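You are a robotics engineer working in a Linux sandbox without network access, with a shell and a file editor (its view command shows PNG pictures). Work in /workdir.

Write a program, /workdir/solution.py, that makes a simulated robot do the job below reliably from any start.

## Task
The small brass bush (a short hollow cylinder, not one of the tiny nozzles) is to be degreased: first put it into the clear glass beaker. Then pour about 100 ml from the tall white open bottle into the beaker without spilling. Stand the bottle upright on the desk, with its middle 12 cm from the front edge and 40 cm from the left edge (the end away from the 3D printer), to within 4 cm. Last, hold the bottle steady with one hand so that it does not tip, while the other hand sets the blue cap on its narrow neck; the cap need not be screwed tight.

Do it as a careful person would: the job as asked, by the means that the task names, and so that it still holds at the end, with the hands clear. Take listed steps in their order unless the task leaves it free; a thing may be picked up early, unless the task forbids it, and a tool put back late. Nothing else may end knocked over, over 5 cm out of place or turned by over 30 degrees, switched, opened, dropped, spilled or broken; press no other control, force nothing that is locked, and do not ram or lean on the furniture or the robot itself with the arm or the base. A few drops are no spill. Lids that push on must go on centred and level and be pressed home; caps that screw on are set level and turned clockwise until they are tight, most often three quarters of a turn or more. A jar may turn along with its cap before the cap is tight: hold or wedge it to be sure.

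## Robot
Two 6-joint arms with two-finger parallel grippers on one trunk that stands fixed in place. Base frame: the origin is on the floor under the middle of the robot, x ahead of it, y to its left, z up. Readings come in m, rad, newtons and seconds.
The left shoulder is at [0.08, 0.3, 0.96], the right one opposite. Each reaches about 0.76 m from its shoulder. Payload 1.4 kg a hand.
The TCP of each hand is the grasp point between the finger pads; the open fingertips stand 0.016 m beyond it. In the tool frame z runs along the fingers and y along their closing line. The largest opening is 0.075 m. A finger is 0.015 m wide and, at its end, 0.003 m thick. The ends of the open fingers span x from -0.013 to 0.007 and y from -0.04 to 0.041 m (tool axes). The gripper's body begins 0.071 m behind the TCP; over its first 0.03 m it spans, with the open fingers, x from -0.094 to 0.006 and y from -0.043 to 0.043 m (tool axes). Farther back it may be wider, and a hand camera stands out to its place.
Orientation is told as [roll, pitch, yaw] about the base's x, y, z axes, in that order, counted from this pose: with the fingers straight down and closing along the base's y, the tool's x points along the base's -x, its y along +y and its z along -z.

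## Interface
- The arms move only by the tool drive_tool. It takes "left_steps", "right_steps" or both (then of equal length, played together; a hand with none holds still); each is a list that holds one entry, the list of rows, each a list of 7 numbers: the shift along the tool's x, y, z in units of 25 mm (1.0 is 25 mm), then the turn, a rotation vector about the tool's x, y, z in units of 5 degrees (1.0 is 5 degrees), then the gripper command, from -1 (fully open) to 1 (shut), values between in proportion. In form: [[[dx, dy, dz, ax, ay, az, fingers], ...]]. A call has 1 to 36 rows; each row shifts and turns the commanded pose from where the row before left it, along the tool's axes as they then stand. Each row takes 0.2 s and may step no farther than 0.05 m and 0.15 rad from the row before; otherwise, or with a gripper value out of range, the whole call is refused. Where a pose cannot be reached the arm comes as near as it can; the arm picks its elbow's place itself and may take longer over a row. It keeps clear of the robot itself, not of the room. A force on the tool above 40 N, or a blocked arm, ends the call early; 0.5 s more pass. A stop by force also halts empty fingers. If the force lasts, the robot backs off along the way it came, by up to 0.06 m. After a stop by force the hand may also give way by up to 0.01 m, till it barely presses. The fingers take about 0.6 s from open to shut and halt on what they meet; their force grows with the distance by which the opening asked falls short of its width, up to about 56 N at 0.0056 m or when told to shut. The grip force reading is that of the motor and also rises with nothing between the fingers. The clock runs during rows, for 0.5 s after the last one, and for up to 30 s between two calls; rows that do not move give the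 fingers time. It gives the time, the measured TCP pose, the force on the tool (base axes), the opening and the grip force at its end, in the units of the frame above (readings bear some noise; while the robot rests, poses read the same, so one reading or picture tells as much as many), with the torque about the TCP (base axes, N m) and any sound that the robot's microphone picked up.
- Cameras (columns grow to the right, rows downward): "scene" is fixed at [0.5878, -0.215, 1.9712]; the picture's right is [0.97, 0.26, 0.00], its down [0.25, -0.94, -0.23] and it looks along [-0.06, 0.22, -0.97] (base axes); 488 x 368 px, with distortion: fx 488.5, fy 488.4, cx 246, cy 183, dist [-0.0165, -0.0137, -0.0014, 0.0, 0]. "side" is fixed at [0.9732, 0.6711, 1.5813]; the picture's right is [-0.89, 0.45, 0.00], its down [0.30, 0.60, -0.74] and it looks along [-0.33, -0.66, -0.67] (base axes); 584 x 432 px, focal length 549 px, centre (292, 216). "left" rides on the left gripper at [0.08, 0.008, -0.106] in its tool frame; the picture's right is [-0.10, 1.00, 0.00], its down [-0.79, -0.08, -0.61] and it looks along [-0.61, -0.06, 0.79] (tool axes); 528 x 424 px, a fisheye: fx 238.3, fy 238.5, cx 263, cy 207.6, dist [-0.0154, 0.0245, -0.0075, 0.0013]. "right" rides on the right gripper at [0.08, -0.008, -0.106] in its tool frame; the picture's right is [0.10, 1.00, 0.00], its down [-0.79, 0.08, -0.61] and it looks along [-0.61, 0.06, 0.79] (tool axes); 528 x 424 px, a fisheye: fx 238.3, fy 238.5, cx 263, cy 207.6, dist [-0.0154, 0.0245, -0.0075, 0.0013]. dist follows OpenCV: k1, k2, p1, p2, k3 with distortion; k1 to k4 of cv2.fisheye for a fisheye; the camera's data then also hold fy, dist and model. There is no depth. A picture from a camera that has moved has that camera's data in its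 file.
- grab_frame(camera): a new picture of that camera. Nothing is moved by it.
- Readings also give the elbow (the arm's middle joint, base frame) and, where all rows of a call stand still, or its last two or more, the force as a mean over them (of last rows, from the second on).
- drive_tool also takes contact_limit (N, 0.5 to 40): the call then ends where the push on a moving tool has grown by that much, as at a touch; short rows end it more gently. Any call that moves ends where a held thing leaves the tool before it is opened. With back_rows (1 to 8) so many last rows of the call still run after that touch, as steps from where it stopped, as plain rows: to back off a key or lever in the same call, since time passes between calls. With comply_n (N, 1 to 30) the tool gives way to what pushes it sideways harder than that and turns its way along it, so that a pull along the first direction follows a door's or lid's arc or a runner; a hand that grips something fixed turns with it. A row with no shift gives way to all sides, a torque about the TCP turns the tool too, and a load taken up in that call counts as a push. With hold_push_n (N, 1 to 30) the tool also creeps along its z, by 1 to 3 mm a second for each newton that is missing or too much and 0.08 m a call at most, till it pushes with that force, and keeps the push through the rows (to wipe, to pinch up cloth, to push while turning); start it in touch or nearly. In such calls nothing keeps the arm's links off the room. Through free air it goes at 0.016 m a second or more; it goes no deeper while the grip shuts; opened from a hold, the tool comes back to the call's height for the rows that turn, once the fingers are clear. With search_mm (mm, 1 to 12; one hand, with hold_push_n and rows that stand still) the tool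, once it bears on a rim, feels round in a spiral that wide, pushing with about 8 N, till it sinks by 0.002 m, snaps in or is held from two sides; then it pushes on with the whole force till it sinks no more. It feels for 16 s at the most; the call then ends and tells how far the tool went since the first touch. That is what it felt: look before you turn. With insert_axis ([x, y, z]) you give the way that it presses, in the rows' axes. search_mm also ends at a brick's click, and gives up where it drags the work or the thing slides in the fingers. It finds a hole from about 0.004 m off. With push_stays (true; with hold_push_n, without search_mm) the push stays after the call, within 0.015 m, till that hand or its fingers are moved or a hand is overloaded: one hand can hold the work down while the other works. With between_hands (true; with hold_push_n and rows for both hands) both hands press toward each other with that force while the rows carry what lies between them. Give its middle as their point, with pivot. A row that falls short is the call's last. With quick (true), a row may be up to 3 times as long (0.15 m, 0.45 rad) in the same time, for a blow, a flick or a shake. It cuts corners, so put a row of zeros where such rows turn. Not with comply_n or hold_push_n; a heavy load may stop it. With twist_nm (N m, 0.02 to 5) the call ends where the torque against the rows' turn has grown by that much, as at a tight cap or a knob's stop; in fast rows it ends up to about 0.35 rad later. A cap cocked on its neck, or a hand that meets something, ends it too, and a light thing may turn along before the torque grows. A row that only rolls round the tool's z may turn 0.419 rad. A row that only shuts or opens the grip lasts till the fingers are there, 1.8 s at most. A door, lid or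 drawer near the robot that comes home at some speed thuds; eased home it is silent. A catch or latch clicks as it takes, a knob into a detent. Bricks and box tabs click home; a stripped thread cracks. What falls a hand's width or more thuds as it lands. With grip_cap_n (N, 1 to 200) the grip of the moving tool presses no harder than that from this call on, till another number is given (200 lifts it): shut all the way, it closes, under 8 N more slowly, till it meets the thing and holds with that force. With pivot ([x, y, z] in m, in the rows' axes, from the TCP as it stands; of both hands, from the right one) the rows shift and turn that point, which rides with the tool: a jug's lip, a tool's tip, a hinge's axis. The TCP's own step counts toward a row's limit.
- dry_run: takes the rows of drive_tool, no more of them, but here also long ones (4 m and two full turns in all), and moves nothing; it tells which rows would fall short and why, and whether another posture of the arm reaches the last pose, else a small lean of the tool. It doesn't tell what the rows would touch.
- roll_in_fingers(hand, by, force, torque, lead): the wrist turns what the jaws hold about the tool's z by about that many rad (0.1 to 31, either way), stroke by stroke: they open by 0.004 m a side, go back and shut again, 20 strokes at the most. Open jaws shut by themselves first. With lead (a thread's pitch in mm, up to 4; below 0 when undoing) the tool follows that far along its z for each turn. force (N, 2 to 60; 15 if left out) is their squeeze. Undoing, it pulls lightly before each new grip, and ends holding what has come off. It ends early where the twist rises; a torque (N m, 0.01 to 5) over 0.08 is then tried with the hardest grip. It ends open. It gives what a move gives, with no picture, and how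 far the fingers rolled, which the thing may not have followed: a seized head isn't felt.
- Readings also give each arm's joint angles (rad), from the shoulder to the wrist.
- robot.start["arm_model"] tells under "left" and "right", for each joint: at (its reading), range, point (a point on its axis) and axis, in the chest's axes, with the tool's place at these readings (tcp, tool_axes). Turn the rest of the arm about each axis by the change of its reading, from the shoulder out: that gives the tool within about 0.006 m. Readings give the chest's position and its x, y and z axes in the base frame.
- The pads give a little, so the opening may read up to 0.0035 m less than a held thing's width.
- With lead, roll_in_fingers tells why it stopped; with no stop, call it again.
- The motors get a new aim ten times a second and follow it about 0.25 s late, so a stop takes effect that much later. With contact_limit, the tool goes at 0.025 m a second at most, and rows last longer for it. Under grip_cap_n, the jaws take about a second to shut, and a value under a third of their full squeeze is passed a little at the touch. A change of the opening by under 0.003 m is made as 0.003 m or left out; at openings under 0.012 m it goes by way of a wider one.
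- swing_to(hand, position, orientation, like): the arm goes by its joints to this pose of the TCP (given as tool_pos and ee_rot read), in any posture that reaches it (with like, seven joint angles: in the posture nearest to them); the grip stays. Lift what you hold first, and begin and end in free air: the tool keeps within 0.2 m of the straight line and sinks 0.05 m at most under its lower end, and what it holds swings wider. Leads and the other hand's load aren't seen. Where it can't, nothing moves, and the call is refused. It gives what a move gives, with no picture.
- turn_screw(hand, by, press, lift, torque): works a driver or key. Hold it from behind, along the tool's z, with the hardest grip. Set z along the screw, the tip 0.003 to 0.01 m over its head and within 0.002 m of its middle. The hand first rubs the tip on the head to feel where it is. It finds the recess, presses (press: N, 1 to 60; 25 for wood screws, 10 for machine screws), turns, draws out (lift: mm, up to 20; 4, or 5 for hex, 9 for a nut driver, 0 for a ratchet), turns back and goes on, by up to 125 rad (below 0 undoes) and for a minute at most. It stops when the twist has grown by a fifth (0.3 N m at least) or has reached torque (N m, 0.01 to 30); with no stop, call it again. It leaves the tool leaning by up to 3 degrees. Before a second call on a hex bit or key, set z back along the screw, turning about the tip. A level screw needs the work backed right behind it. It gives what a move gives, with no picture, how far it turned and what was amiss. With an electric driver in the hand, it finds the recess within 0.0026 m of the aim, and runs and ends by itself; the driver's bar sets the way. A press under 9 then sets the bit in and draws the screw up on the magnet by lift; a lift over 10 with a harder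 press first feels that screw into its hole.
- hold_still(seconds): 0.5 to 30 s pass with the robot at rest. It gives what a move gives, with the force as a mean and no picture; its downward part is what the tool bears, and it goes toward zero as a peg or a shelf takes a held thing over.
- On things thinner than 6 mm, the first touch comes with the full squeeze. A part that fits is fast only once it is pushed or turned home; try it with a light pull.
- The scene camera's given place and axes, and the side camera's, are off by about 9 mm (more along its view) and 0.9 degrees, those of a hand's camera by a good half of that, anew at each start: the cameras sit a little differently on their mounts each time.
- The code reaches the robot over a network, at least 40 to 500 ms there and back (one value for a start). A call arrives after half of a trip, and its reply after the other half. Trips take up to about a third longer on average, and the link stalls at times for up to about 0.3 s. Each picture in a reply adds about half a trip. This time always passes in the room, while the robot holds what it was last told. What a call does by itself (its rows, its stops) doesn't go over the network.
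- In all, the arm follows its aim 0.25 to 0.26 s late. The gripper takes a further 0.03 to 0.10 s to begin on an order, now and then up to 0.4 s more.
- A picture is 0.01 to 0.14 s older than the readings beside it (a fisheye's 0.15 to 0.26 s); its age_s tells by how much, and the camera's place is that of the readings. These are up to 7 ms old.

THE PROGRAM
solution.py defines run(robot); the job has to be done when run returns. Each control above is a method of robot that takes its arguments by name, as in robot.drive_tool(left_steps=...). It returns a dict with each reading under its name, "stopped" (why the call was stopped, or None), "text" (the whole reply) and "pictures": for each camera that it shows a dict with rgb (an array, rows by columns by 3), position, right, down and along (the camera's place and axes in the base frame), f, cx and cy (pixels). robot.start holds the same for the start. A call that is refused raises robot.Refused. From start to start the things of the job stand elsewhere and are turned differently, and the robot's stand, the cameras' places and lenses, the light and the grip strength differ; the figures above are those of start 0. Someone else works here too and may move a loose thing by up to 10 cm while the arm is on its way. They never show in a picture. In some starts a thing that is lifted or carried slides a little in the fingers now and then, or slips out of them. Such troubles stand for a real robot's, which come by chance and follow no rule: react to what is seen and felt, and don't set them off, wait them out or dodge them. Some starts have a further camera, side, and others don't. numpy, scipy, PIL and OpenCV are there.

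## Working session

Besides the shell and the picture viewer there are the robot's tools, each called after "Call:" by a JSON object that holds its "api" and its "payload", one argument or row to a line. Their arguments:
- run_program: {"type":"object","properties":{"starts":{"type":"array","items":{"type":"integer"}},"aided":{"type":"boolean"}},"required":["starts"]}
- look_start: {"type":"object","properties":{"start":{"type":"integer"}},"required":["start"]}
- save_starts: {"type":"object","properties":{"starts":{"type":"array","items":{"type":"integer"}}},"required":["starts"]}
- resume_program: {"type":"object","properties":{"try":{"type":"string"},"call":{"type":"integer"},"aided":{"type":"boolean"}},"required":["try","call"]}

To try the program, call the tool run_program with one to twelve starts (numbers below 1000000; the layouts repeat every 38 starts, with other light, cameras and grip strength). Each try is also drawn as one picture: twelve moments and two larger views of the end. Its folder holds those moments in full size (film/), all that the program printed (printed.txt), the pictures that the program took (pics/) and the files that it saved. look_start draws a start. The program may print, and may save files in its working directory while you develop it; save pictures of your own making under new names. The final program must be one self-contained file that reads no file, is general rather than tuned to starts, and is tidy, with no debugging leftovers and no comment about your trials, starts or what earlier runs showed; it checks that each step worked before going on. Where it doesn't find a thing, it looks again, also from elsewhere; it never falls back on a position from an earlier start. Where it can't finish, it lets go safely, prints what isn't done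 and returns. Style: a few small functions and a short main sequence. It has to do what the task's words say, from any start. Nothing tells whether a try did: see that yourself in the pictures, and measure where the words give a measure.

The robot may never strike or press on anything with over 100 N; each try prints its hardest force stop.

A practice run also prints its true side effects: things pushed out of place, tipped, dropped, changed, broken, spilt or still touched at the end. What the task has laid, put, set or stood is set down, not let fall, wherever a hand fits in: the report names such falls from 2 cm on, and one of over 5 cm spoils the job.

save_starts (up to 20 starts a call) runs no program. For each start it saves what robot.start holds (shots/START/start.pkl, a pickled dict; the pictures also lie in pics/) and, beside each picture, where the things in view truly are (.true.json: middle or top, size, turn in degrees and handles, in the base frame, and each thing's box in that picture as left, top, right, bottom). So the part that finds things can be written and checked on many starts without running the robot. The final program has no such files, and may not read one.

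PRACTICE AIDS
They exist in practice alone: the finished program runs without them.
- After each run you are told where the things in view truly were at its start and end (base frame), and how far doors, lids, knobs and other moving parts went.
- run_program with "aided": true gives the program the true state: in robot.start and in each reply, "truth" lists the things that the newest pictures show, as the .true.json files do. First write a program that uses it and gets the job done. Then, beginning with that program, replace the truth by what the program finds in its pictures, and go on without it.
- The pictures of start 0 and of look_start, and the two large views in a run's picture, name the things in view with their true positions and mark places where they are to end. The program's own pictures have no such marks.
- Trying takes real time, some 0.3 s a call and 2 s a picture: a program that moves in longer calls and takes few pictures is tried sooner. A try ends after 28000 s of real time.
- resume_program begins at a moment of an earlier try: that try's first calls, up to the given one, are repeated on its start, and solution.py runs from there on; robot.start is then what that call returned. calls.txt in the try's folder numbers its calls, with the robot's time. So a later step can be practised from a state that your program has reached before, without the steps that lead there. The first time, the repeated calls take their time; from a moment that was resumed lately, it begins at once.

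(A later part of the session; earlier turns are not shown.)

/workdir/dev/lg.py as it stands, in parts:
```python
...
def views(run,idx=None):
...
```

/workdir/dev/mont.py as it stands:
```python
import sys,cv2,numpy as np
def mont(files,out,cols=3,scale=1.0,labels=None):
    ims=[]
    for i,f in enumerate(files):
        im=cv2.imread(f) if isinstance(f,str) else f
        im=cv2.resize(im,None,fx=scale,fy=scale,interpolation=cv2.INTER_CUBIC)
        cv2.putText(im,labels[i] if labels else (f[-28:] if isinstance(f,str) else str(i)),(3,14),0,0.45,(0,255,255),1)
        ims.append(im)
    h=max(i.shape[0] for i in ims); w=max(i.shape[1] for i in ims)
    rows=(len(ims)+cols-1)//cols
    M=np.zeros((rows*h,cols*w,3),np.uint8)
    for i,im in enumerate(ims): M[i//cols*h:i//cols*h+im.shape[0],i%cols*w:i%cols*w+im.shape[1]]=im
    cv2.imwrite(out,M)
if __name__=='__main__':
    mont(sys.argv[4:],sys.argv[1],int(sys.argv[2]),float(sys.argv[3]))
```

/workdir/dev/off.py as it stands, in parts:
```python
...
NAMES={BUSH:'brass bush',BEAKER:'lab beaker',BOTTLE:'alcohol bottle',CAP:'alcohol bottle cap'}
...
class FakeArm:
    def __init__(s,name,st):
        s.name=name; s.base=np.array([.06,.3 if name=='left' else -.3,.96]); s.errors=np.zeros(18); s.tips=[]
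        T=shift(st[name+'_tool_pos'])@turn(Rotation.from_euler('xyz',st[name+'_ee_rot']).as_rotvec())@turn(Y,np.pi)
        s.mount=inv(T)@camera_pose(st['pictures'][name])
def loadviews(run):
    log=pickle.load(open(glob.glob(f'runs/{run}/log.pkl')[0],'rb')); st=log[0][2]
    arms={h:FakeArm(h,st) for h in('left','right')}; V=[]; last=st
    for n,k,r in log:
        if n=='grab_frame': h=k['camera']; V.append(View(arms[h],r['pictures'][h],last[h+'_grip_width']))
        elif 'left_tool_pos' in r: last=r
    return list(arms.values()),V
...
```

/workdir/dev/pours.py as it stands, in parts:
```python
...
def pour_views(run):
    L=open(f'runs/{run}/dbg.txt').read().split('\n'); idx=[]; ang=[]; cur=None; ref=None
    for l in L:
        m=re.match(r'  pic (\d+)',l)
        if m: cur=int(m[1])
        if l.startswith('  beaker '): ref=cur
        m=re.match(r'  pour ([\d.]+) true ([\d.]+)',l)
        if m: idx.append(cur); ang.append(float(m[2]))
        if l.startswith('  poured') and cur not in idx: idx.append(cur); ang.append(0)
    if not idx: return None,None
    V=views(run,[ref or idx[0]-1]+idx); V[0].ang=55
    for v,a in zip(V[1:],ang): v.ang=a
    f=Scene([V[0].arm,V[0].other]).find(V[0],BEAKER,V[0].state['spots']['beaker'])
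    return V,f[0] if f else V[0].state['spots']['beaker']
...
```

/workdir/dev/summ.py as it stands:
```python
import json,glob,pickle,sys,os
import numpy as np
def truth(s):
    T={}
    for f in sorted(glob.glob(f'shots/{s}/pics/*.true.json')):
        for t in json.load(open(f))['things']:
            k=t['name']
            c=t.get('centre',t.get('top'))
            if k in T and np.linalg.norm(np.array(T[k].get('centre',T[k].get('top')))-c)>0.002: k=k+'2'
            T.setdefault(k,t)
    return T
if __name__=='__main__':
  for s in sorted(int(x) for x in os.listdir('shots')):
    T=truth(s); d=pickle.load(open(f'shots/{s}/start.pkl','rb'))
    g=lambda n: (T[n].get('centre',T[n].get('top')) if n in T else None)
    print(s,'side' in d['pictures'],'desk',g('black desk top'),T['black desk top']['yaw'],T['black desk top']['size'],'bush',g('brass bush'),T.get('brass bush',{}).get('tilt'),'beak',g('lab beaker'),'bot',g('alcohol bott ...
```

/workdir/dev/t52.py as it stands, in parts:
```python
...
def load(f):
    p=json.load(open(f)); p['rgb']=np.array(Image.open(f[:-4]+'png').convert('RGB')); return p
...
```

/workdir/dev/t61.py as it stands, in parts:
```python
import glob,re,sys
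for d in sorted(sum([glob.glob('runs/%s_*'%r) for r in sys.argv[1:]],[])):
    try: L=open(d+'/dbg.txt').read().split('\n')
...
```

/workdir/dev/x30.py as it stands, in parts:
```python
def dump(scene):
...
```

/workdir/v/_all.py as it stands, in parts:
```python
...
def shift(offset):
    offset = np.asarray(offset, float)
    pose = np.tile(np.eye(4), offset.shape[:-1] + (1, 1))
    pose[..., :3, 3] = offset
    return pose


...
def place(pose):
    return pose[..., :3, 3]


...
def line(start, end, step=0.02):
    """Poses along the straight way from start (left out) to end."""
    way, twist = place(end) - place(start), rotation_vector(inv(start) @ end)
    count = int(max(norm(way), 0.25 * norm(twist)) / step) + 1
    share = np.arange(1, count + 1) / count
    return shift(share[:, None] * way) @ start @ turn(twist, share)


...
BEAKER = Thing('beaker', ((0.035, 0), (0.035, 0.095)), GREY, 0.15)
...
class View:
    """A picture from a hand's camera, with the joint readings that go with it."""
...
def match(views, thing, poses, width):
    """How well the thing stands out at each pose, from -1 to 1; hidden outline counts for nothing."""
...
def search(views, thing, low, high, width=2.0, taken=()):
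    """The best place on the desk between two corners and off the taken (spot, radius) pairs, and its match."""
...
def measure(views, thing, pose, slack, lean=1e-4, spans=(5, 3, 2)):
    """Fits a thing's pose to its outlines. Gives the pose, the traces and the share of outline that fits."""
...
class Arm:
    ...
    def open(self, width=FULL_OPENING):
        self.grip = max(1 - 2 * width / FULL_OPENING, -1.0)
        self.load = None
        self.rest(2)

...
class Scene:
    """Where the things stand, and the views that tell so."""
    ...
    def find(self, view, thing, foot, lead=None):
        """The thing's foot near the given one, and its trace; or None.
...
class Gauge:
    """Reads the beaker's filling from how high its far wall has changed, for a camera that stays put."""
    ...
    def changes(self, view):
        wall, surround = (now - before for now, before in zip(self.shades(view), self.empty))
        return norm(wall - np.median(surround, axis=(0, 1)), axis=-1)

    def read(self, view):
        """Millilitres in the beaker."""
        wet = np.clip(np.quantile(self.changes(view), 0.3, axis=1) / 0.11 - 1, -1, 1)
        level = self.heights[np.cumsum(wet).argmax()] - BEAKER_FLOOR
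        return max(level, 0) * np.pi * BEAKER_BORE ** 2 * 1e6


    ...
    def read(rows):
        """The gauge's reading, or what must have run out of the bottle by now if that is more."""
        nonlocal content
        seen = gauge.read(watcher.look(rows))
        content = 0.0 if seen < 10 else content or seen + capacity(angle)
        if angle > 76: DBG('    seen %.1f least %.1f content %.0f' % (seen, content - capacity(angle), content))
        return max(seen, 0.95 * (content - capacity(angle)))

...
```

```bash
cd /workdir && cat dev/pours.py; cat > dev/t62.py <<'E'
# wet maps of the last pour pictures; caches them in v/wet.pkl
from off import *
import re
from multiprocessing import Pool
def one(d):
    L=open(d+'/dbg.txt').read().split('\n'); pic=None; first=None; idx=[]; ang=[]
    for l in L:
        m=re.match(r'  pic (\d+)',l)
        if m: pic=int(m[1])
        if l.startswith('  beaker ') and not idx: first=pic
        if l.startswith('    seen'): idx.append(pic); ang.append(np.nan)
        m=re.match(r'\s+pour ([\d.]+) true ([\d.]+).* t ([\d.]+)',l)
        if m and ang: ang[-1]=float(m[1])
    if not idx: return
    log=pickle.load(open(d+'/log.pkl','rb')); st=log[0][2]; P=[];last=st
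    for n,k,r in log:
        if n=='grab_frame': P.append((k['camera'],r,last['time']))
        elif 'left_tool_pos' in r: last=r
    h,r,_=P[first]; arm=FakeArm(h,st); arm.errors=r['state']['errors'][h=='right']
    mk=lambda i:View(arm,P[i][1]['pictures'][h],.075)
    v0=mk(first); S=Scene([arm,arm]); S.spots={}
    f=S.find(v0,BEAKER,r['state']['spots']['beaker'],.2)
    if not f: return
    G=Gauge(v0,f[0]); V=[mk(i) for i in idx]
    return d[5:],dict(ang=np.array(ang),t=np.array([P[i][2] for i in idx]),C=np.float32([G.changes(v) for v in V]),ml=np.array([G.read(v) for v in V]),h=G.heights)
D=sorted(sum([glob.glob('runs/%s_*'%r) for r in sys.argv[1:]],[]))
with Pool(4) as p: R=dict(x for x in p.map(one,D) if x)
pickle.dump(R,open('v/wet.pkl','wb')); print(len(R))
E
nproc; time python3 dev/t62.py 021 022 023 028 033
python3 - <<'E'
import pickle,numpy as np,cv2
R=pickle.load(open('/workdir/v/wet.pkl','rb')); rows=[]
for k in ['033_start757006','033_start680190','033_start926603','022_start143','028_start238','023_start155','022_start142']:
    e=R[k]; C=e['C'][-9:]; ml=e['ml'][-9:]
    im=cv2.cvtColor(cv2.resize(np.uint8(np.clip(C[:,100:260][:,::-1].transpose(1,0,2).reshape(160,-1)*800,0,255)),(1260,140),interpolation=cv2.INTER_AREA),cv2.COLOR_GRAY2BGR)
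    for i,m in enumerate(ml):
        y=int(140*(1-((m/3526+.015)/.00025-100)/160)); cv2.line(im,(i*140,y),(i*140+30,y),(0,0,255)); cv2.putText(im,'%d'%m,(i*140+2,12),0,.45,(0,255,255))
    rows.append(im)
cv2.imwrite('/workdir/v/a.png',np.vstack(rows))
E
```

```text
from lg import *
import re,glob,os
def pour_views(run):
    L=open(f'runs/{run}/dbg.txt').read().split('\n'); idx=[]; ang=[]; cur=None; ref=None
    for l in L:
        m=re.match(r'  pic (\d+)',l)
        if m: cur=int(m[1])
        if l.startswith('  beaker '): ref=cur
        m=re.match(r'  pour ([\d.]+) true ([\d.]+)',l)
        if m: idx.append(cur); ang.append(float(m[2]))
        if l.startswith('  poured') and cur not in idx: idx.append(cur); ang.append(0)
    if not idx: return None,None
    V=views(run,[ref or idx[0]-1]+idx); V[0].ang=55
    for v,a in zip(V[1:],ang): v.ang=a
    f=Scene([V[0].arm,V[0].other]).find(V[0],BEAKER,V[0].state['spots']['beaker'])
    return V,f[0] if f else V[0].state['spots']['beaker']
def all_pours():
    P=pickle.load(open('v/pours.pkl','rb')) if os.path.exists('v/pours.pkl') else {}
    return P
if __name__=='__main__':
    for d in sorted(glob.glob('runs/01[678]*')+glob.glob('runs/021*')):
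        run=d[5:]; V,foot=pour_views(run)
        if V is None: continue
        c=V[0].project(foot[None]+Z*.05)[0]; g=lambda v:cv2.getRectSubPix(v.logs.mean(-1),(128,128),[float(c[0]),float(c[1])])
        w=cv2.createHanningWindow((128,128),cv2.CV_32F)
        s=np.array([cv2.phaseCorrelate(g(V[0]),g(v),w)[0] for v in V[1:]]); r=np.array([v.project(foot[None]+Z*.05)[0]-c for v in V[1:]])
        print(run,'elbow %.0f'%np.degrees(V[0].joints[2]),'seen shift',abs(s).max(0).round(1),'read shift',abs(r).max(0).round(1),'eye',((place(V[0].camera)-foot)*100).round())
2
33
real	0m22.981s
user	0m37.140s
sys	0m3.814s
```

View /workdir/v/a.png

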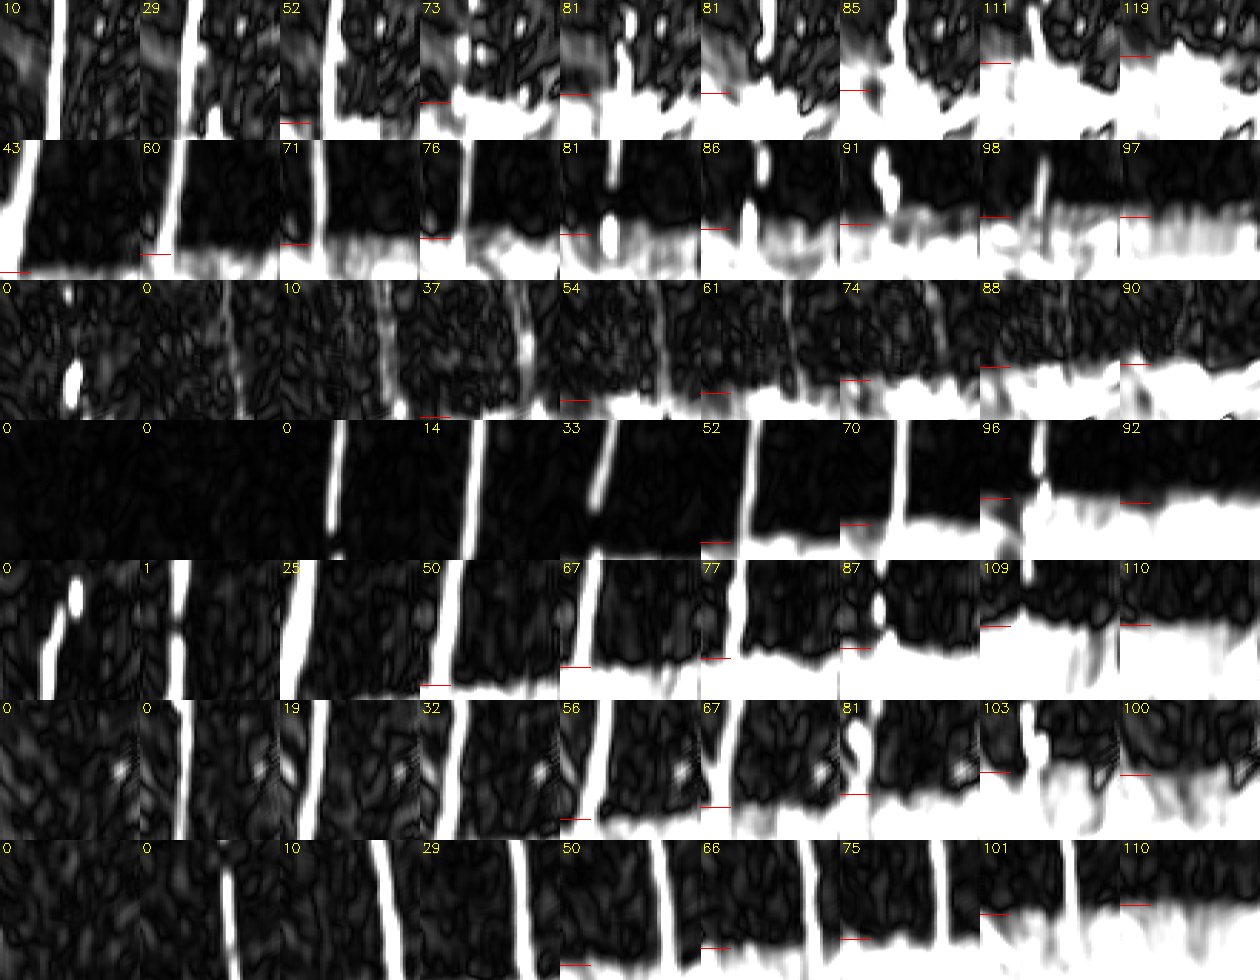

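```bash
cd /workdir && cat > dev/t63.py <<'E'
import pickle,numpy as np,sys
R=pickle.load(open('v/wet.pkl','rb'))
def read(C,h,q,thr,neg=1):
    wet=np.clip(np.quantile(C,q,axis=1)/thr-1,-neg,1); return max(h[np.cumsum(wet).argmax()]-.004,0)*3526
def cols(C,h,q,thr):
    wet=np.clip(C/thr-1,-1,1); return max(np.quantile(h[np.cumsum(wet,0).argmax(0)],q)-.004,0)*3526
V={'q.3':lambda C,h:read(C,h,.3,.11),'q.4':lambda C,h:read(C,h,.4,.11),'q.5':lambda C,h:read(C,h,.5,.11),'q.5 .13':lambda C,h:read(C,h,.5,.13),'q.5 .15':lambda C,h:read(C,h,.5,.15),'q.6 .15':lambda C,h:read(C,h,.6,.15),'col.5':lambda C,h:cols(C,h,.5,.11),'col.5 .14':lambda C,h:cols(C,h,.5,.14)}
for n,f in V.items():
    res=[];fin=[];early=[];jump=[]
    for k,e in R.items():
        m=np.array([f(C,e['h']) for C in e['C']]); on=(e['ml']>5)&~np.isnan(e['ang'])
        if np.isnan(e['ang']).sum()>1 or on.sum()<5 or k=='021_start119': continue
        t=e['t'][on]; res.append(np.std(m[on]-np.polyval(np.polyfit(t-t[0],m[on],2),t-t[0]),ddof=3)); fin.append(m[-1]-e['ml'][-1]); jump.append(m[-1]-m[-2])
        first=np.flatnonzero(e['ml']>5)[0]; early.append(m[:max(first-1,1)].max())
        if k in sys.argv[1:]: print('   ',k,m.round())
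    print('%-10s n %d rough mean %.1f max %.1f | final-old %.1f sd %.1f max %.1f | after stop %.1f sd %.1f | early max %.0f'%(n,len(res),np.mean(res),max(res),np.mean(fin),np.std(fin),max(fin),np.mean(jump),np.std(jump),max(early)))
E
python3 dev/t63.py 033_start757006
```

```text
    033_start757006 [  0.   0.   0.   0.   0.  11.  30.  52.  73.  81.  82.  86. 112. 120.]
q.3        n 29 rough mean 3.1 max 8.4 | final-old 0.0 sd 0.0 max 0.0 | after stop 5.2 sd 4.7 | early max 0
    033_start757006 [  0.   0.   0.   0.   0.  12.  32.  54.  75.  82.  87.  96. 113. 121.]
q.4        n 29 rough mean 4.1 max 36.7 | final-old 1.7 sd 1.6 max 7.9 | after stop 0.2 sd 27.8 | early max 0
    033_start757006 [  0.   0.   0.   0.   0.  14.  33.  56.  78.  85.  94. 112. 118. 122.]
q.5        n 29 rough mean 4.8 max 57.7 | final-old 2.9 sd 2.4 max 9.7 | after stop 0.4 sd 27.7 | early max 0
    033_start757006 [  0.   0.   0.   0.   0.  13.  31.  55.  77.  84.  93. 111. 116. 120.]
q.5 .13    n 29 rough mean 4.2 max 41.6 | final-old 1.4 sd 2.4 max 8.8 | after stop -0.0 sd 28.3 | early max 0
    033_start757006 [  0.   0.   0.   0.   0.  12.  29.  53.  76.  82.  92. 108. 114. 118.]
q.5 .15    n 29 rough mean 4.1 max 38.1 | final-old 0.1 sd 2.5 max 7.9 | after stop -0.1 sd 28.6 | early max 0
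    033_start757006 [  0.   0.   0.   0.   0.  12.  35.  56.  78.  84.  93. 112. 118. 119.]
q.6 .15    n 29 rough mean 5.1 max 57.5 | final-old 1.3 sd 2.8 max 9.7 | after stop -0.1 sd 28.3 | early max 0
    033_start757006 [  0.   0.   0.   0.   0.  14.  33.  56.  78.  85.  93. 112. 118. 123.]
col.5      n 29 rough mean 4.1 max 36.0 | final-old 2.9 sd 2.4 max 9.7 | after stop 0.2 sd 27.7 | early max 0
    033_start757006 [  0.   0.   0.   0.   0.  12.  30.  54.  77.  83.  93. 100. 114. 119.]
col.5 .14  n 29 rough mean 3.8 max 29.2 | final-old 0.8 sd 2.4 max 8.8 | after stop -0.2 sd 28.4 | early max 0
```

```bash
cd /workdir && cat dev/lg.py; cat dev/ed.py; grep -h -E "(glance|watch) bottle" runs/0{21,22,23,28,33}*/dbg.txt | awk '{k=$1; n[k]++; if ($5=="None") f[k]++} END{for(k in n) print k,n[k],f[k]}'; grep -H -E "(glance|watch) [a-z ]+ [-0-9.]+ [0-9.]+ None" runs/0{22,23,28,33}*/dbg.txt | cut -c1-100
```

```text
# python3 dev/lg.py RUN calls a b  |  pics i,j,k [zoom]
from off import *
def load(run):
    log=pickle.load(open(f'runs/{run}/log.pkl','rb')); R=type('R',(),{'start':log[0][2]}); arms={h:Arm(R,h) for h in('left','right')}
    return log,arms
def views(run,idx=None):
    log,arms=load(run); out=[]; last=log[0][2]; i=0
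    for n,k,r in log:
        if n=='grab_frame':
            h=k['camera']
            if h in arms and (idx is None or i in idx):
                import copy; a=copy.copy(arms[h]); st=r['state']; a.errors=st['errors'][h=='right']; a.note(last)
                v=View(a,r['pictures'][h],last[h+'_grip_width']); v.state=st; v.i=i; v.last=last
                o=copy.copy(arms['left' if h=='right' else 'right']); o.errors=st['errors'][h!='right']; o.note(last); v.other=o; out.append(v)
            i+=1
        elif 'left_tool_pos' in r: last=r
    return out
if __name__=='__main__':
    run=sys.argv[1]
    if sys.argv[2]=='calls':
        log,arms=load(run); E=None
        for i,(n,k,r) in enumerate(log):
            if 'state' in r: E=r['state']['errors']
            if int(sys.argv[3])<=i<=int(sys.argv[4]) and n=='drive_tool':
                h='left' if 'left_steps' in k else 'right'; a=arms[h]; a.note(r); a.errors=E[h=='right']; rows=np.array(k[h+'_steps'][0])
                print(i,h[0],'t%.1f'%r['time'],'n%d'%len(rows),'d',rows[:,:3].sum(0)*25,'p',place(a.pose)*1e3,'q',np.degrees(a.joints).round().astype(int),'f',np.array(r[h+'_ft_force']).round().astype(int),'w%.1f'%(a.opening*1e3),'STOP' if r['stopped'] else '')
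    else:
        idx=[int(x) for x in sys.argv[3].split(',')]; z=float(sys.argv[4]) if len(sys.argv)>4 else 1; ims=[]
        for v in views(run,idx):
            by={t.name:t for t in NAMES}; it=[(by[n],shift(p)) for n,p in v.state['spots'].items()]
            im=cv2.resize(draw(v,it,mask=False),None,fx=z/2,fy=z/2,interpolation=cv2.INTER_AREA); cv2.putText(im,str(v.i),(4,16),0,.6,(0,255,255),2); ims.append(im)
        c=min(len(ims),int(1600//ims[0].shape[1])); ims+=[0*ims[0]]*(-len(ims)%c)
        cv2.imwrite('v/a.png',np.vstack([np.hstack(ims[i:i+c]) for i in range(0,len(ims),c)]))
G,V,A,P,S,T,B,C,M=['/workdir/dev/src/'+f for f in ('10_geom.py','20_see.py','25_arm.py','28_plan.py','30_scene.py','40_steps.py','50_bottle.py','60_cap.py','70_main.py')]
def sub(path, old, new):
    s=open(path).read(); assert s.count(old)==1, (path, old[:60], s.count(old)); open(path,'w').write(s.replace(old,new))
def cut(path, a, b, new):
    s=open(path).read(); i=s.index(a); j=s.index(b,i) if b else len(s); open(path,'w').write(s[:i]+new+s[j:])
watch 111 
glance 202 5
runs/022_start150/dbg.txt:    glance brass bush 0.01 0.0 None elbow 73.0
runs/022_start151/dbg.txt:    glance brass bush -0.0 0.0 None elbow 55.0
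runs/023_start165/dbg.txt:    glance brass bush 0.01 0.0 None elbow 53.0
runs/023_start166/dbg.txt:    glance bottle 0.36 0.28 None elbow 145.0
runs/033_start125425/dbg.txt:    glance brass bush 0.0 0.0 None elbow 57.0
runs/033_start757006/dbg.txt:    glance bottle 0.39 0.39 None elbow 111.0
runs/033_start757006/dbg.txt:    glance bottle 0.42 0.32 None elbow 112.0
```

```bash
cd /workdir && cp -r dev/src dev/src_v2 && cat > dev/t64.py <<'E'
# replay of bottle glances: searched start vs expected start
from lg import *
import re
from multiprocessing import Pool
def one(d):
    L=open(d+'/dbg.txt').read().split('\n'); idx=[]
    for l in L:
        m=re.match(r'  pic (\d+)',l)
        if m: pic=int(m[1])
        if l.startswith('    glance '+sys.argv[1]): idx.append(pic)
    out=[]
    for v in views(d[5:],idx):
        th={t.name:t for t in NAMES}[sys.argv[1]]; foot=v.state['spots'][th.name]; width=np.clip(0.9/norm(foot-place(v.camera)),2,6)
        near,sc=search([v],th,foot[:2]-.012,foot[:2]+.012,width); r=[]
        for st in (near,foot):
            pose,_,sh=measure([v],th,shift(st),.005,spans=(8,5,3,2)); r+=[sh,1e3*(place(pose)-foot),match([v],th,pose[None],width)[0],match([v],th,pose[None],2)[0]]
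        out.append((d[5:],v.i,sc,*r))
    return out
D=sorted(sum([glob.glob('runs/%s_*'%r) for r in sys.argv[2:]],[]))
with Pool(2) as p: R=sum(p.map(one,D),[])
pickle.dump(R,open('v/gl.pkl','wb')); print(len(R))
for r in R:
    if norm(r[4]-r[8])>3 or r[2]<.45: print('%s %d sc %.2f | sh %.2f %s m %.2f %.2f | sh %.2f %s m %.2f %.2f'%r)
E
time python3 dev/t64.py bottle 021 022 023 028 033 | head -50
```

```text
202
021_start118 17 sc 0.44 | sh 0.68 [  0.6  -0.3   0.1] m 0.36 0.36 | sh 0.68 [  0.4  -0.4   0.1] m 0.36 0.36
021_start122 55 sc 0.41 | sh 0.56 [ -0.6   1.7   0.3] m 0.32 0.32 | sh 0.56 [ -0.6   1.8   0.3] m 0.32 0.32
021_start126 47 sc 0.44 | sh 0.58 [ -0.5  -2.8  -1.9] m 0.43 0.41 | sh 0.47 [ -0.6  -3.7  -3.4] m 0.38 0.37
021_start126 48 sc 0.45 | sh 0.29 [ 13.9  -2.3  -0.3] m 0.39 0.27 | sh 0.54 [ -1.4   1.9  -0.6] m 0.32 0.34
021_start126 53 sc 0.45 | sh 0.34 [ 14.9  -3.5  -0.1] m 0.39 0.28 | sh 0.59 [ -0.5   0.5  -0.4] m 0.33 0.42
021_start133 46 sc 0.55 | sh 0.66 [  0.2  -0.1  -0.1] m 0.22 0.24 | sh 0.63 [ -1.0  -3.3  -1.9] m 0.29 0.29
022_start138 47 sc 0.42 | sh 0.73 [ -1.9  -2.9  -2.5] m 0.16 0.26 | sh 0.70 [ -0.7  -0.3  -0.4] m 0.25 0.27
022_start139 49 sc 0.62 | sh 0.51 [  0.6   7.8   1.4] m 0.56 0.39 | sh 0.71 [ -0.0   0.8   0.0] m 0.50 0.56
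022_start139 84 sc 0.55 | sh 0.42 [ 11.5   8.0   1.0] m 0.41 0.20 | sh 0.70 [  1.4   0.6  -0.0] m 0.47 0.50
022_start146 47 sc 0.45 | sh 0.49 [  0.3  -6.3  -3.2] m 0.29 0.40 | sh 0.49 [  0.3  -6.4  -3.2] m 0.28 0.40
022_start151 21 sc 0.59 | sh 0.68 [  2.2   2.9  -0.1] m 0.54 0.55 | sh 0.68 [ -1.5  -2.8  -2.7] m 0.46 0.45
022_start151 22 sc 0.61 | sh 0.71 [ -0.5  -1.9  -3.0] m 0.27 0.38 | sh 0.76 [  2.4   1.9  -0.4] m 0.52 0.49
022_start151 51 sc 0.42 | sh 0.62 [ -0.9   2.0  -0.5] m 0.29 0.44 | sh 0.59 [ -0.8   2.0  -0.5] m 0.29 0.44
022_start157 47 sc 0.43 | sh 0.46 [ -0.5  -5.6  -2.2] m 0.33 0.41 | sh 0.48 [ -0.3  -4.6  -1.8] m 0.34 0.39
023_start152 17 sc 0.40 | sh 0.80 [  2.1   1.1   0.2] m 0.23 0.25 | sh 0.79 [  1.7   1.0   0.3] m 0.23 0.25
023_start153 47 sc 0.42 | sh 0.55 [  0.6  -3.8  -2.2] m 0.24 0.33 | sh 0.57 [  0.3  -4.9  -2.7] m 0.24 0.29
023_start161 46 sc 0.42 | sh 0.45 [ -0.3  -3.5  -4.0] m 0.23 0.32 | sh 0.52 [ -0.3  -3.2  -2.4] m 0.34 0.30
023_start161 47 sc 0.43 | sh 0.68 [ -0.6   0.1  -1.1] m 0.31 0.34 | sh 0.69 [ -0.6   0.2  -1.2] m 0.29 0.34
023_start165 56 sc 0.40 | sh 0.74 [  0.8  -0.6   0.6] m 0.14 0.12 | sh 0.74 [  0.6  -1.0   0.6] m 0.14 0.12
023_start166 17 sc 0.36 | sh 0.28 [-23.7  -5.4   5.4] m 0.22 0.20 | sh 0.88 [  0.1   0.2   0.0] m 0.27 0.32
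023_start168 18 sc 0.76 | sh 0.57 [ -0.2   0.2   0.7] m 0.63 0.65 | sh 0.55 [ -1.2   3.2   1.4] m 0.53 0.50
023_start178 47 sc 0.44 | sh 0.63 [ -0.3   1.2   0.4] m 0.35 0.43 | sh 0.63 [ -0.3   1.0   0.4] m 0.35 0.44
028_start258 52 sc 0.45 | sh 0.56 [  1.4   6.3  -1.1] m 0.35 0.35 | sh 0.56 [  1.4   6.3  -1.1] m 0.35 0.35
033_start680190 17 sc 0.45 | sh 0.63 [ -0.1   0.1   0.1] m 0.34 0.28 | sh 0.61 [  0.5   0.2   0.0] m 0.34 0.28
033_start757006 52 sc 0.39 | sh 0.37 [ 12.6  12.5  -3.3] m 0.08 0.07 | sh 0.65 [  0.2  -0.7   0.0] m 0.23 0.30
033_start757006 55 sc 0.45 | sh 0.60 [  0.1   2.4   1.1] m 0.29 0.34 | sh 0.62 [ -0.2   1.6   1.2] m 0.29 0.37
033_start757006 58 sc 0.40 | sh 0.57 [  0.3   0.9   1.2] m 0.37 0.28 | sh 0.54 [  0.3   0.4   1.2] m 0.33 0.32
real	0m30.155s
user	0m51.566s
sys	0m3.569s
```

```bash
cd /workdir && for t in beaker cap "brass bush"; do python3 dev/t64.py "$t" 021 022 023 028 033 | head -14; done
```

```text
43
022_start157 14 sc 0.82 | sh 0.54 [  3.2   4.9  -4.5] m 0.57 0.63 | sh 0.59 [  0.8   1.7   1.1] m 0.68 0.56
88
102
021_start118 11 sc 1.00 | sh 0.70 [ -5.0   1.6   2.7] m 1.00 0.95 | sh 0.60 [  4.3  -2.2  -4.0] m 1.00 0.94
021_start118 12 sc 1.00 | sh 0.78 [ -2.7   1.3   0.6] m 1.00 0.91 | sh 0.73 [  0.9  -0.4  -1.0] m 1.00 0.92
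021_start122 14 sc 1.00 | sh 0.71 [  6.4  -1.1  -3.1] m 1.00 0.90 | sh 0.71 [  9.3   0.1  -4.3] m 1.00 0.90
021_start129 11 sc 1.00 | sh 0.65 [ -2.6  -0.0   0.9] m 1.00 0.92 | sh 0.64 [  0.8  -0.7  -0.4] m 1.00 0.93
021_start129 12 sc 0.01 | sh 0.00 [  4.0   1.5   0.0] m 0.01 0.00 | sh 0.00 [  0.0   0.0   0.0] m 0.00 0.01
021_start131 12 sc 1.00 | sh 0.71 [  4.0  -2.1  -2.3] m 1.00 0.86 | sh 0.77 [  6.4  -3.7  -3.1] m 1.00 0.85
021_start133 12 sc 1.00 | sh 0.70 [  0.1   0.1   1.4] m 1.00 0.93 | sh 0.68 [  2.9  -0.2   0.0] m 1.00 0.92
022_start138 12 sc 1.00 | sh 0.74 [  2.1  -0.2  -1.4] m 1.00 0.92 | sh 0.76 [  5.1  -2.0  -2.7] m 1.00 0.91
022_start146 11 sc 1.00 | sh 0.76 [ -1.6   0.1   0.9] m 1.00 0.94 | sh 0.64 [  3.2  -1.4  -1.6] m 1.00 0.94
022_start147 11 sc 1.00 | sh 0.79 [ -1.4  -0.1   2.1] m 1.00 0.94 | sh 0.73 [  1.4  -0.9   0.7] m 1.00 0.95
022_start150 12 sc 0.01 | sh 0.00 [-18.0  16.0   0.0] m 0.01 -0.01 | sh 0.00 [  0.0   0.0   0.0] m -0.01 0.00
022_start151 12 sc -0.00 | sh 0.00 [-10.0  17.5   0.0] m -0.00 0.00 | sh 0.00 [  0.0   0.0   0.0] m -0.00 -0.00
023_start152 12 sc 1.00 | sh 0.77 [  2.3  -1.6  -1.5] m 1.00 0.88 | sh 0.77 [  4.9  -3.8  -2.5] m 1.00 0.89
```

```bash
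cd /workdir && sed -n 138,160p dev/src/30_scene.py; sed -n 72,90p dev/src/40_steps.py; sed -n 116,136p dev/src/40_steps.py; sed -n 1,20p dev/src/50_bottle.py; cat dev/src/70_main.py | head -12; wc -l dev/mock.py; cat dev/final.py
```

```text
        With lead, a place farther off is taken instead if its match is better by that much.
        """
        if thing is BEAKER and BOTTLE in self.spots:
            view = view.without(self.spots[BOTTLE] + thing_points(BOTTLE))
        width = np.clip(0.9 / norm(foot - place(view.camera)), 2, 6)
        near, score = search([view], thing, foot[:2] - 0.012, foot[:2] + 0.012, width)
        places = [(near, score)]
        if lead and score + lead < 1 and sample(view.free, view.project(foot + thing_points(thing))).mean() > 0.3:
            taken = [*self.taken(thing), (on_desk(place(view.camera)), 0.04)]
            other, rival = search([view], thing, foot[:2] - 0.13, foot[:2] + 0.13, width, taken)
            if rival > score + 0.1: DBG('    find', thing.name, round(score, 2), round(rival, 2), (other - foot).round(3))
            if rival > max(score + lead, 0.55):
                places.insert(0, (other, rival))
        for start, score in places:
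            pose, (seen,), share = measure([view], thing, shift(start), 0.005, spans=(8, 5, 3, 2))
            self.last = round(score, 2), round(share, 2); DBG(end='')
            enough = np.interp(score, (0.8, 0.9), (0.42 if lead else 0.25, 0.05))      # a toppled thing fits badly
            if share > enough and max(score, share - 0.25) > (0.35 if norm(place(pose) - foot) < 0.015 else 0.55):
                return place(pose), seen
        return None

    def watch(self, arm, target):
def plan_bush(scene):
    """The arm, the opening and the way to grasp the bush. A rolled hand reaches farther."""
    spot, options = scene.spots[BUSH], []
    for arm in scene.free_arms():
        later = min(plan_drop(scene, arm)[0], 3)
        for opening, tilts, rolls in ((0.04, (0, 15, 30, 40, 45, 48, 50, 52, 54, 56, 58), (0,)),
                                      (0.03, np.arange(52, 63), (-30, -20, 20, 30, 35 * arm.side))):
            faults, ways = pinches(arm, BUSH, spot, opening, tilts, rolls)
            faults += risk(scene.space(arm, [BUSH]).margins(shift(spot) @ ways, Hand(opening)))
            options.append(best_of(faults + later, ways) + (arm, opening))
            if (faults < 0.2).any():
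                break
    _, way, arm, opening = choose(options, 'the bush is out of reach')
    DBG('  plan_bush', round(_, 2), arm.name, opening, 'yaw,tilt,roll', np.degrees(Rotation.from_matrix(way[-1][:3, :3]).as_euler('ZYZ') * [1, -1, 1] + [0, np.pi, 0]).round(), 'z', place(way[-1])[2].round(4), 'elbow', np.degrees(arm.joints_for(shift(spot) @ way)[:, 2]).round())
    return arm, opening, way


def plan_drop(scene, arm):
    """What speaks against the way that takes the bush deepest into the beaker; and that way, from the beaker's foot."""


def drop_bush(scene):
    if BUSH in scene.spots and norm(scene.spots[BUSH] - scene.spots[BEAKER]) < BEAKER.radius:
        del scene.spots[BUSH]
    else:
        arm = pick_up(scene, BUSH, plan_bush, 20)
        fault, way = plan_drop(scene, arm)
        if fault == np.inf:
            set_down(scene, arm, scene.corner + DESK_MIDDLE, 0.12)
            raise Setback('the beaker is out of reach of the hand that holds the bush')
        foot = close_in(scene, arm, BEAKER, way[:2])
        lookout, above, inside = shift(foot) @ way
        arm.glide(inside, 0.015)
        DBG('  inside', (1e3 * place(arm.pose - inside)).round(1))
        arm.open(0.026)
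        arm.glide(above, 0.015)
        arm.glide(lookout)
        if not bush_inside(arm.look(), foot):
            raise Setback('the bush is not seen in the beaker')
    scene.loose.remove(BUSH)


# ---------------------------------------------------------------- pouring

GOAL = np.array([0.12, -0.40, 0.0])         # from the desk's front left corner
NECK = BOTTLE.profile[-1][0]
POUR_ANGLES = radians([30, 45, 60, 75, 90, 105])
BEAKER_BORE, BEAKER_FLOOR = 0.0335, 0.004
WANTED_ML = 100
STEEPEST = 108              # degrees of tipping at which the bottle has run empty


def side_grasps(scene, arm, tilt, height, depth):
    """What speaks against each way to a grasp round the bottle's body; and the ways, from its foot."""
    spot, yaw = scene.spots[BOTTLE], radians(np.arange(-90, 91, 10))
    stops = shift([(-0.09, 0, 0.025), (-0.055, 0, 0.003), (depth, 0, 0)])
    ways = shift(height * Z) @ turn(Z, yaw + arm.azimuth(spot))[:, None] @ stops @ pointing(0, radians(tilt))
    space = scene.space(arm, [BOTTLE], [post(*spot[:2], NECK - 0.005, BOTTLE.height, DESK_HEIGHT)])
    return risk(space.margins(shift(spot) @ ways, Hand())) + 0.01 * abs(yaw), ways



# ---------------------------------------------------------------- the job

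STEPS = ((drop_bush, 'put the bush into the beaker'), (pour, 'pour 100 ml into the beaker'),
         (stand_bottle, 'stand the bottle at its place'), (set_cap, 'set the cap on the bottle'))


def attempt(scene, step, tries=8):
    """Does a step; after a setback it clears the hands away, finds what is lost and begins the step anew."""
    for setbacks in range(tries):
        scene.setbacks = setbacks
100 dev/mock.py
# builds the final program: dev/src without the DBG lines
import glob,re,ast,sys,builtins
src=''.join(open(f).read() for f in sorted(glob.glob('/workdir/dev/src/*.py')))
src=''.join(l for l in src.splitlines(True) if 'DBG(' not in l)
src=re.sub(r'\n{4,}','\n\n\n',src)
out=sys.argv[1] if len(sys.argv)>1 else '/workdir/solution.py'
open(out,'w').write(src); tree=ast.parse(src)
loads={n.id for n in ast.walk(tree) if isinstance(n,ast.Name) and isinstance(n.ctx,ast.Load)}|{n.attr for n in ast.walk(tree) if isinstance(n,ast.Attribute) and isinstance(n.ctx,ast.Load)}
defs=set()
for n in ast.walk(tree):
    if isinstance(n,(ast.FunctionDef,ast.ClassDef)): defs.add(n.name)
    if isinstance(n,(ast.Import,ast.ImportFrom)): defs|={a.asname or a.name for a in n.names}
    if isinstance(n,ast.Name) and isinstance(n.ctx,ast.Store): defs.add(n.id)
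    if isinstance(n,ast.Attribute) and isinstance(n.ctx,ast.Store): defs.add(n.attr)
print('unused:',sorted(d for d in defs-loads if not d.startswith('_')))
for f in ast.walk(tree):
    if isinstance(f,ast.FunctionDef):
        st={n.id for n in ast.walk(f) if isinstance(n,ast.Name) and isinstance(n.ctx,ast.Store)}|{a.arg for a in f.args.args}
        ld={n.id for n in ast.walk(f) if isinstance(n,ast.Name) and isinstance(n.ctx,ast.Load)}
        if st-ld-{'_','self'}: print(' in',f.name,st-ld-{'_','self'})
        if f.end_lineno-f.lineno>=28: print(' long',f.name,f.end_lineno-f.lineno+1)
L=src.split('\n'); print(len(L),'lines; longest',max(map(len,L)),'; over 120:',sum(len(l)>120 for l in L))
```

```bash
cd /workdir && cat dev/mock.py
```

```text
# python3 dev/mock.py LAYOUT [events..] : runs solution.py on a crude offline robot (logic smoke test)
# events: move:THING:k (at the k-th call with the TCP within 15cm)  slip:THING:k (k-th call while held)  slide:THING:k  miss (first press fails)
from off import *
class Mock:
    Refused=type('Refused',(Exception,),{})
    def __init__(s,n,events):
        st=pickle.load(open(f'shots/{n}/start.pkl','rb')); s.st=st; s.t=0; s.ev=[e.split(':') for e in events]; s.rng=np.random.default_rng(n); s.calls=0; s.pics=0
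        s.corner=np.array(truth(n)['black desk top']['top'])+[-.3,.38,0]
        s.P={t:shift(tfoot(n,t)) for t in NAMES}; s.ml=0; s.seated=False; s.count={}
        s.A={h:Arm(type('R',(),{'start':st}),h) for h in('left','right')}; s.cmd={h:a.pose for h,a in s.A.items()}; s.held={h:None for h in s.A}
        s.start={**st,**s.readings()}
    def readings(s):
        r=dict(time=s.t,stopped=None,text='')
        for h,a in s.A.items():
            r[h+'_tool_pos']=place(a.pose).tolist(); r[h+'_ee_rot']=Rotation.from_matrix((a.pose@turn(Y,-np.pi))[:3,:3]).as_euler('xyz').tolist(); r[h+'_grip_width']=a.opening; r[h+'_ft_force']=[0,0,0]
        return r
    def fire(s,kind,th):
        for e in s.ev:
            if e[0]==kind and e[1] in th.name:
                s.count[id(e)]=s.count.get(id(e),0)+1
                if s.count[id(e)]==int(e[2]): print('  EVENT',e,'call',s.calls); return True
    def drop(s,th):
        p=place(s.P[th]); b=place(s.P[BOTTLE]); z=.75
        if th is BUSH and norm((p-place(s.P[BEAKER]))[:2])<.03: z=.754
        if th is CAP and p[2]>.89:
            d=norm((p-b)[:2])
            if d<.0025: p=b; z=.896; s.seated=True
            elif d<.011: z=.905
            else: p=b+unit((p-b)*[1,1,0])*.1
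        s.P[th]=shift([p[0],p[1],z])
    def drive_tool(s,left_steps=None,right_steps=None,hold_push_n=None,**k):
        h='left' if left_steps else 'right'; rows=np.array((left_steps or right_steps)[0]); a=s.A[h]; s.calls+=1; stop=None
        assert 1<=len(rows)<=36 and norm(rows[:,:3],axis=1).max()*.025<=.05 and radians(5)*norm(rows[:,3:6],axis=1).max()<=.15 and abs(rows[:,6]).max()<=1, rows
        for r in rows:
            s.cmd[h]=s.cmd[h]@shift(r[:3]*.025)@turn(r[3:6]*radians(5)); s.move(h); s.t+=.2
            if s.held[h]: s.P[s.held[h][0]]=a.pose@s.held[h][1]
            s.flow(.2)
        s.t+=.6; s.flow(.6); ask=(1-rows[-1,6])/2*.075
        if s.held[h]:
            th=s.held[h][0]
            if s.fire('slide',th): s.held[h]=(th,shift([.003,0,.004])@turn(Y,.08)@s.held[h][1])
            if ask>2*th.radius or s.fire('slip',th): s.held[h]=None; s.drop(th); a.opening=ask; stop=None if ask>.005 else 'slip'
        else:
            was,a.opening=a.opening,ask
            for th in (BUSH,CAP,BOTTLE):
                q=carry(inv(s.P[th])@a.pose,np.array([[0,0,.007]]))[0]
                if ask<2*th.radius<was and norm(q)<.12: print("  grip",th.name,q*1e3)
                if ask<2*th.radius<was and norm(q[:2])<th.radius+.005 and -.002<q[2]<th.height+.007: s.held[h]=(th,inv(a.pose)@s.P[th]); a.opening=2*th.radius-.001
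        for th in NAMES:
            if all(not x or x[0] is not th for x in s.held.values()) and norm(place(a.pose-s.P[th]))<.2 and s.fire('move',th):
                for _ in range(200):
                    d=place(turn(Z,s.rng.uniform(0,6.3))@shift(X*s.rng.uniform(.04,.1))); p=place(s.P[th])+d
                    if all(norm((p-place(q))[:2])>t.radius+th.radius+.02 for t,q in s.P.items() if t is not th) and p[0]>s.corner[0]+.05 and norm(p-place(a.pose))>.1 and min(norm((p-b.base)[:2]) for b in s.A.values())<.68: break
                if th is BEAKER and s.P[BUSH][2,3]>.753: s.P[BUSH]=shift(d)@s.P[BUSH]
                s.P[th]=shift(p); print('   moved by',d*1e3)
        return {**s.readings(),'stopped':stop}
    def move(s,h):
        a=s.A[h]; th=s.held[h] and s.held[h][0]; c=solve_joints(a.base,s.cmd[h])+SAG*(th is BOTTLE)*.9
        if not hasattr(a,'pl'): a.pl=PLAY*s.rng.uniform(.7,1.3,6); a.free=a.joints; a.inside=False
        a.free=a.joints=a.free.clip(c-a.pl,c+a.pl); p=a.pose
        low=carry(p,np.array([[.006,a.opening/2+.002,.016],[.006,-a.opening/2-.002,.016]]))[:,2].min(); up=max(.75-low,0)*Z
        if th:
            f=place(p@s.held[h][1]); up=max(up[2],.75-f[2])*Z; d=f-place(s.P[BOTTLE])
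            if th is CAP and norm(d[:2])<.03 and d[2]<.155:
                a.inside|=norm(d[:2]+s.bias)<.002
                up=(max(.146-d[2],0)*Z-d*[1,1,0]) if a.inside else (.155-d[2])*np.array([.3,0,1])
            else: a.inside=False
        if up.any(): a.joints=solve_joints(a.base,shift(up)@p)
    bias=np.array([0,.0005])
    def flow(s,dt):
        ang=np.degrees(np.arccos(min(s.P[BOTTLE][2,2],1))); d=max(0,min(220,(ang-81.5)*11.5)-s.ml)*(1-np.exp(-dt/2)); s.ml+=d
        if d>.01 and norm((carry(s.P[BOTTLE],.155*Z[None])[0]-place(s.P[BEAKER]))[:2])>.03: print('SPILL')
    def grab_frame(s,camera):
        a=s.A[camera]; C=a.pose@a.mount; pic=dict(s.st['pictures'][camera],position=place(C),right=C[:3,0],down=C[:3,1],along=C[:3,2]); s.pics+=1
        v=View.__new__(View); v.focal=np.array([pic['f'],pic['fy']]); v.centre=np.array([pic['cx'],pic['cy']]); an=np.linspace(0,1.3,300); v.lens=an,an*np.polyval([*pic['dist'][::-1],1],an**2)
        if not hasattr(a,'rays'): a.rays=v.rays(np.stack(np.meshgrid(np.arange(528.),np.arange(424.)),-1)).astype(np.float32)
        d=a.rays@np.float32(C[:3,:3].T); o=np.float32(place(C)); lo,hi=np.float32([-1,-2,0]),np.float32([s.corner[0]+.7,2,2.6])
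        t=np.where(d>0,hi-o,lo-o)/d; hit=o+d*t.min(-1,keepdims=True); f=np.clip(np.sin(hit*7+.8)*25,-1,1).prod(-1)
        im=(205+20*f)[...,None]*np.float32([1,.98,.9]); p=o+d*((.75-o[2])/np.minimum(d[...,2:],-1e-6))-np.float32(s.corner)
        on=np.clip(np.minimum(np.minimum(p[...,0],.6-p[...,0]),np.minimum(-p[...,1],p[...,1]+.76))/.002+.5,0,1)[...,None]; im=im*(1-on)+on*60
        def paint(pts,col,al=1):
            q=carry(inv(C),pts)
            if (q[:,2]<-.3*norm(q,axis=1)).any(): return
            m=np.zeros((424*3,528*3),np.uint8); cv2.fillConvexPoly(m,cv2.convexHull((v.pixels(q)*3+.5).round().astype(np.int32)),255); m=cv2.resize(cv2.erode(m,np.ones((2,2))),(528,424),interpolation=cv2.INTER_AREA)[...,None]*np.float32(al/255)
            im[:]=im*(1-m)+m*np.float32(col)
        ring=lambda r,z:np.c_[r*np.cos(np.arange(48)*np.pi/24),r*np.sin(np.arange(48)*np.pi/24),np.full(48,z)]
        for th in sorted(NAMES,key=lambda t:(t is CAP and s.P[t][2,3]>.88,-norm(place(s.P[t])-o))):
            for (r0,z0),(r1,z1) in zip(th.profile,th.profile[1:]):
                for za,zb in zip(np.linspace(0,1,5),np.linspace(0,1,5)[1:]) if th is BOTTLE else ((0,1),):
                    paint(carry(s.P[th],np.r_[ring(r0+(r1-r0)*za,z0+(z1-z0)*za-.0003),ring(r0+(r1-r0)*zb,z0+(z1-z0)*zb)]),{BUSH:(170,120,40),CAP:(40,110,160),BOTTLE:(185,188,195),BEAKER:(180,180,180)}[th],.15 if th is BEAKER else 1)
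            if th is BEAKER and s.ml>1: paint(carry(s.P[th],np.r_[ring(.0335,.004),ring(.0335,.004+s.ml/3526)]),(170,180,200),.2)
        for part in hand_parts(a.opening):
            for pair in zip(part,part[1:]): paint(carry(a.pose,np.concatenate(pair)),(50,50,52))
        if s.held[camera] and s.held[camera][0] is CAP: paint(carry(s.P[CAP],np.r_[ring(.017,-.0003),ring(.017,.016)]),(40,110,160))
        pic['rgb']=np.uint8(np.clip(im+s.rng.normal(0,1.5,im.shape),0,255)); s.t+=.3
        return dict(pictures={camera:pic},truth=[dict(name=n,centre=place(s.P[t]@shift(Z*t.height/2)).tolist(),tilt=0) for t,n in NAMES.items()])
if __name__=='__main__':
    import runpy; n=int(sys.argv[1]); m=Mock(n,sys.argv[2:]); d='runs/mock_start%d'%n; os.makedirs(d,exist_ok=True); os.chdir(d); t0=time.process_time()
    runpy.run_path('/workdir/solution.py')['run'](m)
    print('mock',n,'calls',m.calls,'pics',m.pics,'cpu %.0f'%(time.process_time()-t0),'| bush in',m.P[BUSH][2,3]>.753,'ml %.0f'%m.ml,'goal off %.0f'%(1e3*norm(place(m.P[BOTTLE])-m.corner-GOAL)),'seated',m.seated,'held',[x and x[0].name for x in m.held.values()])
```

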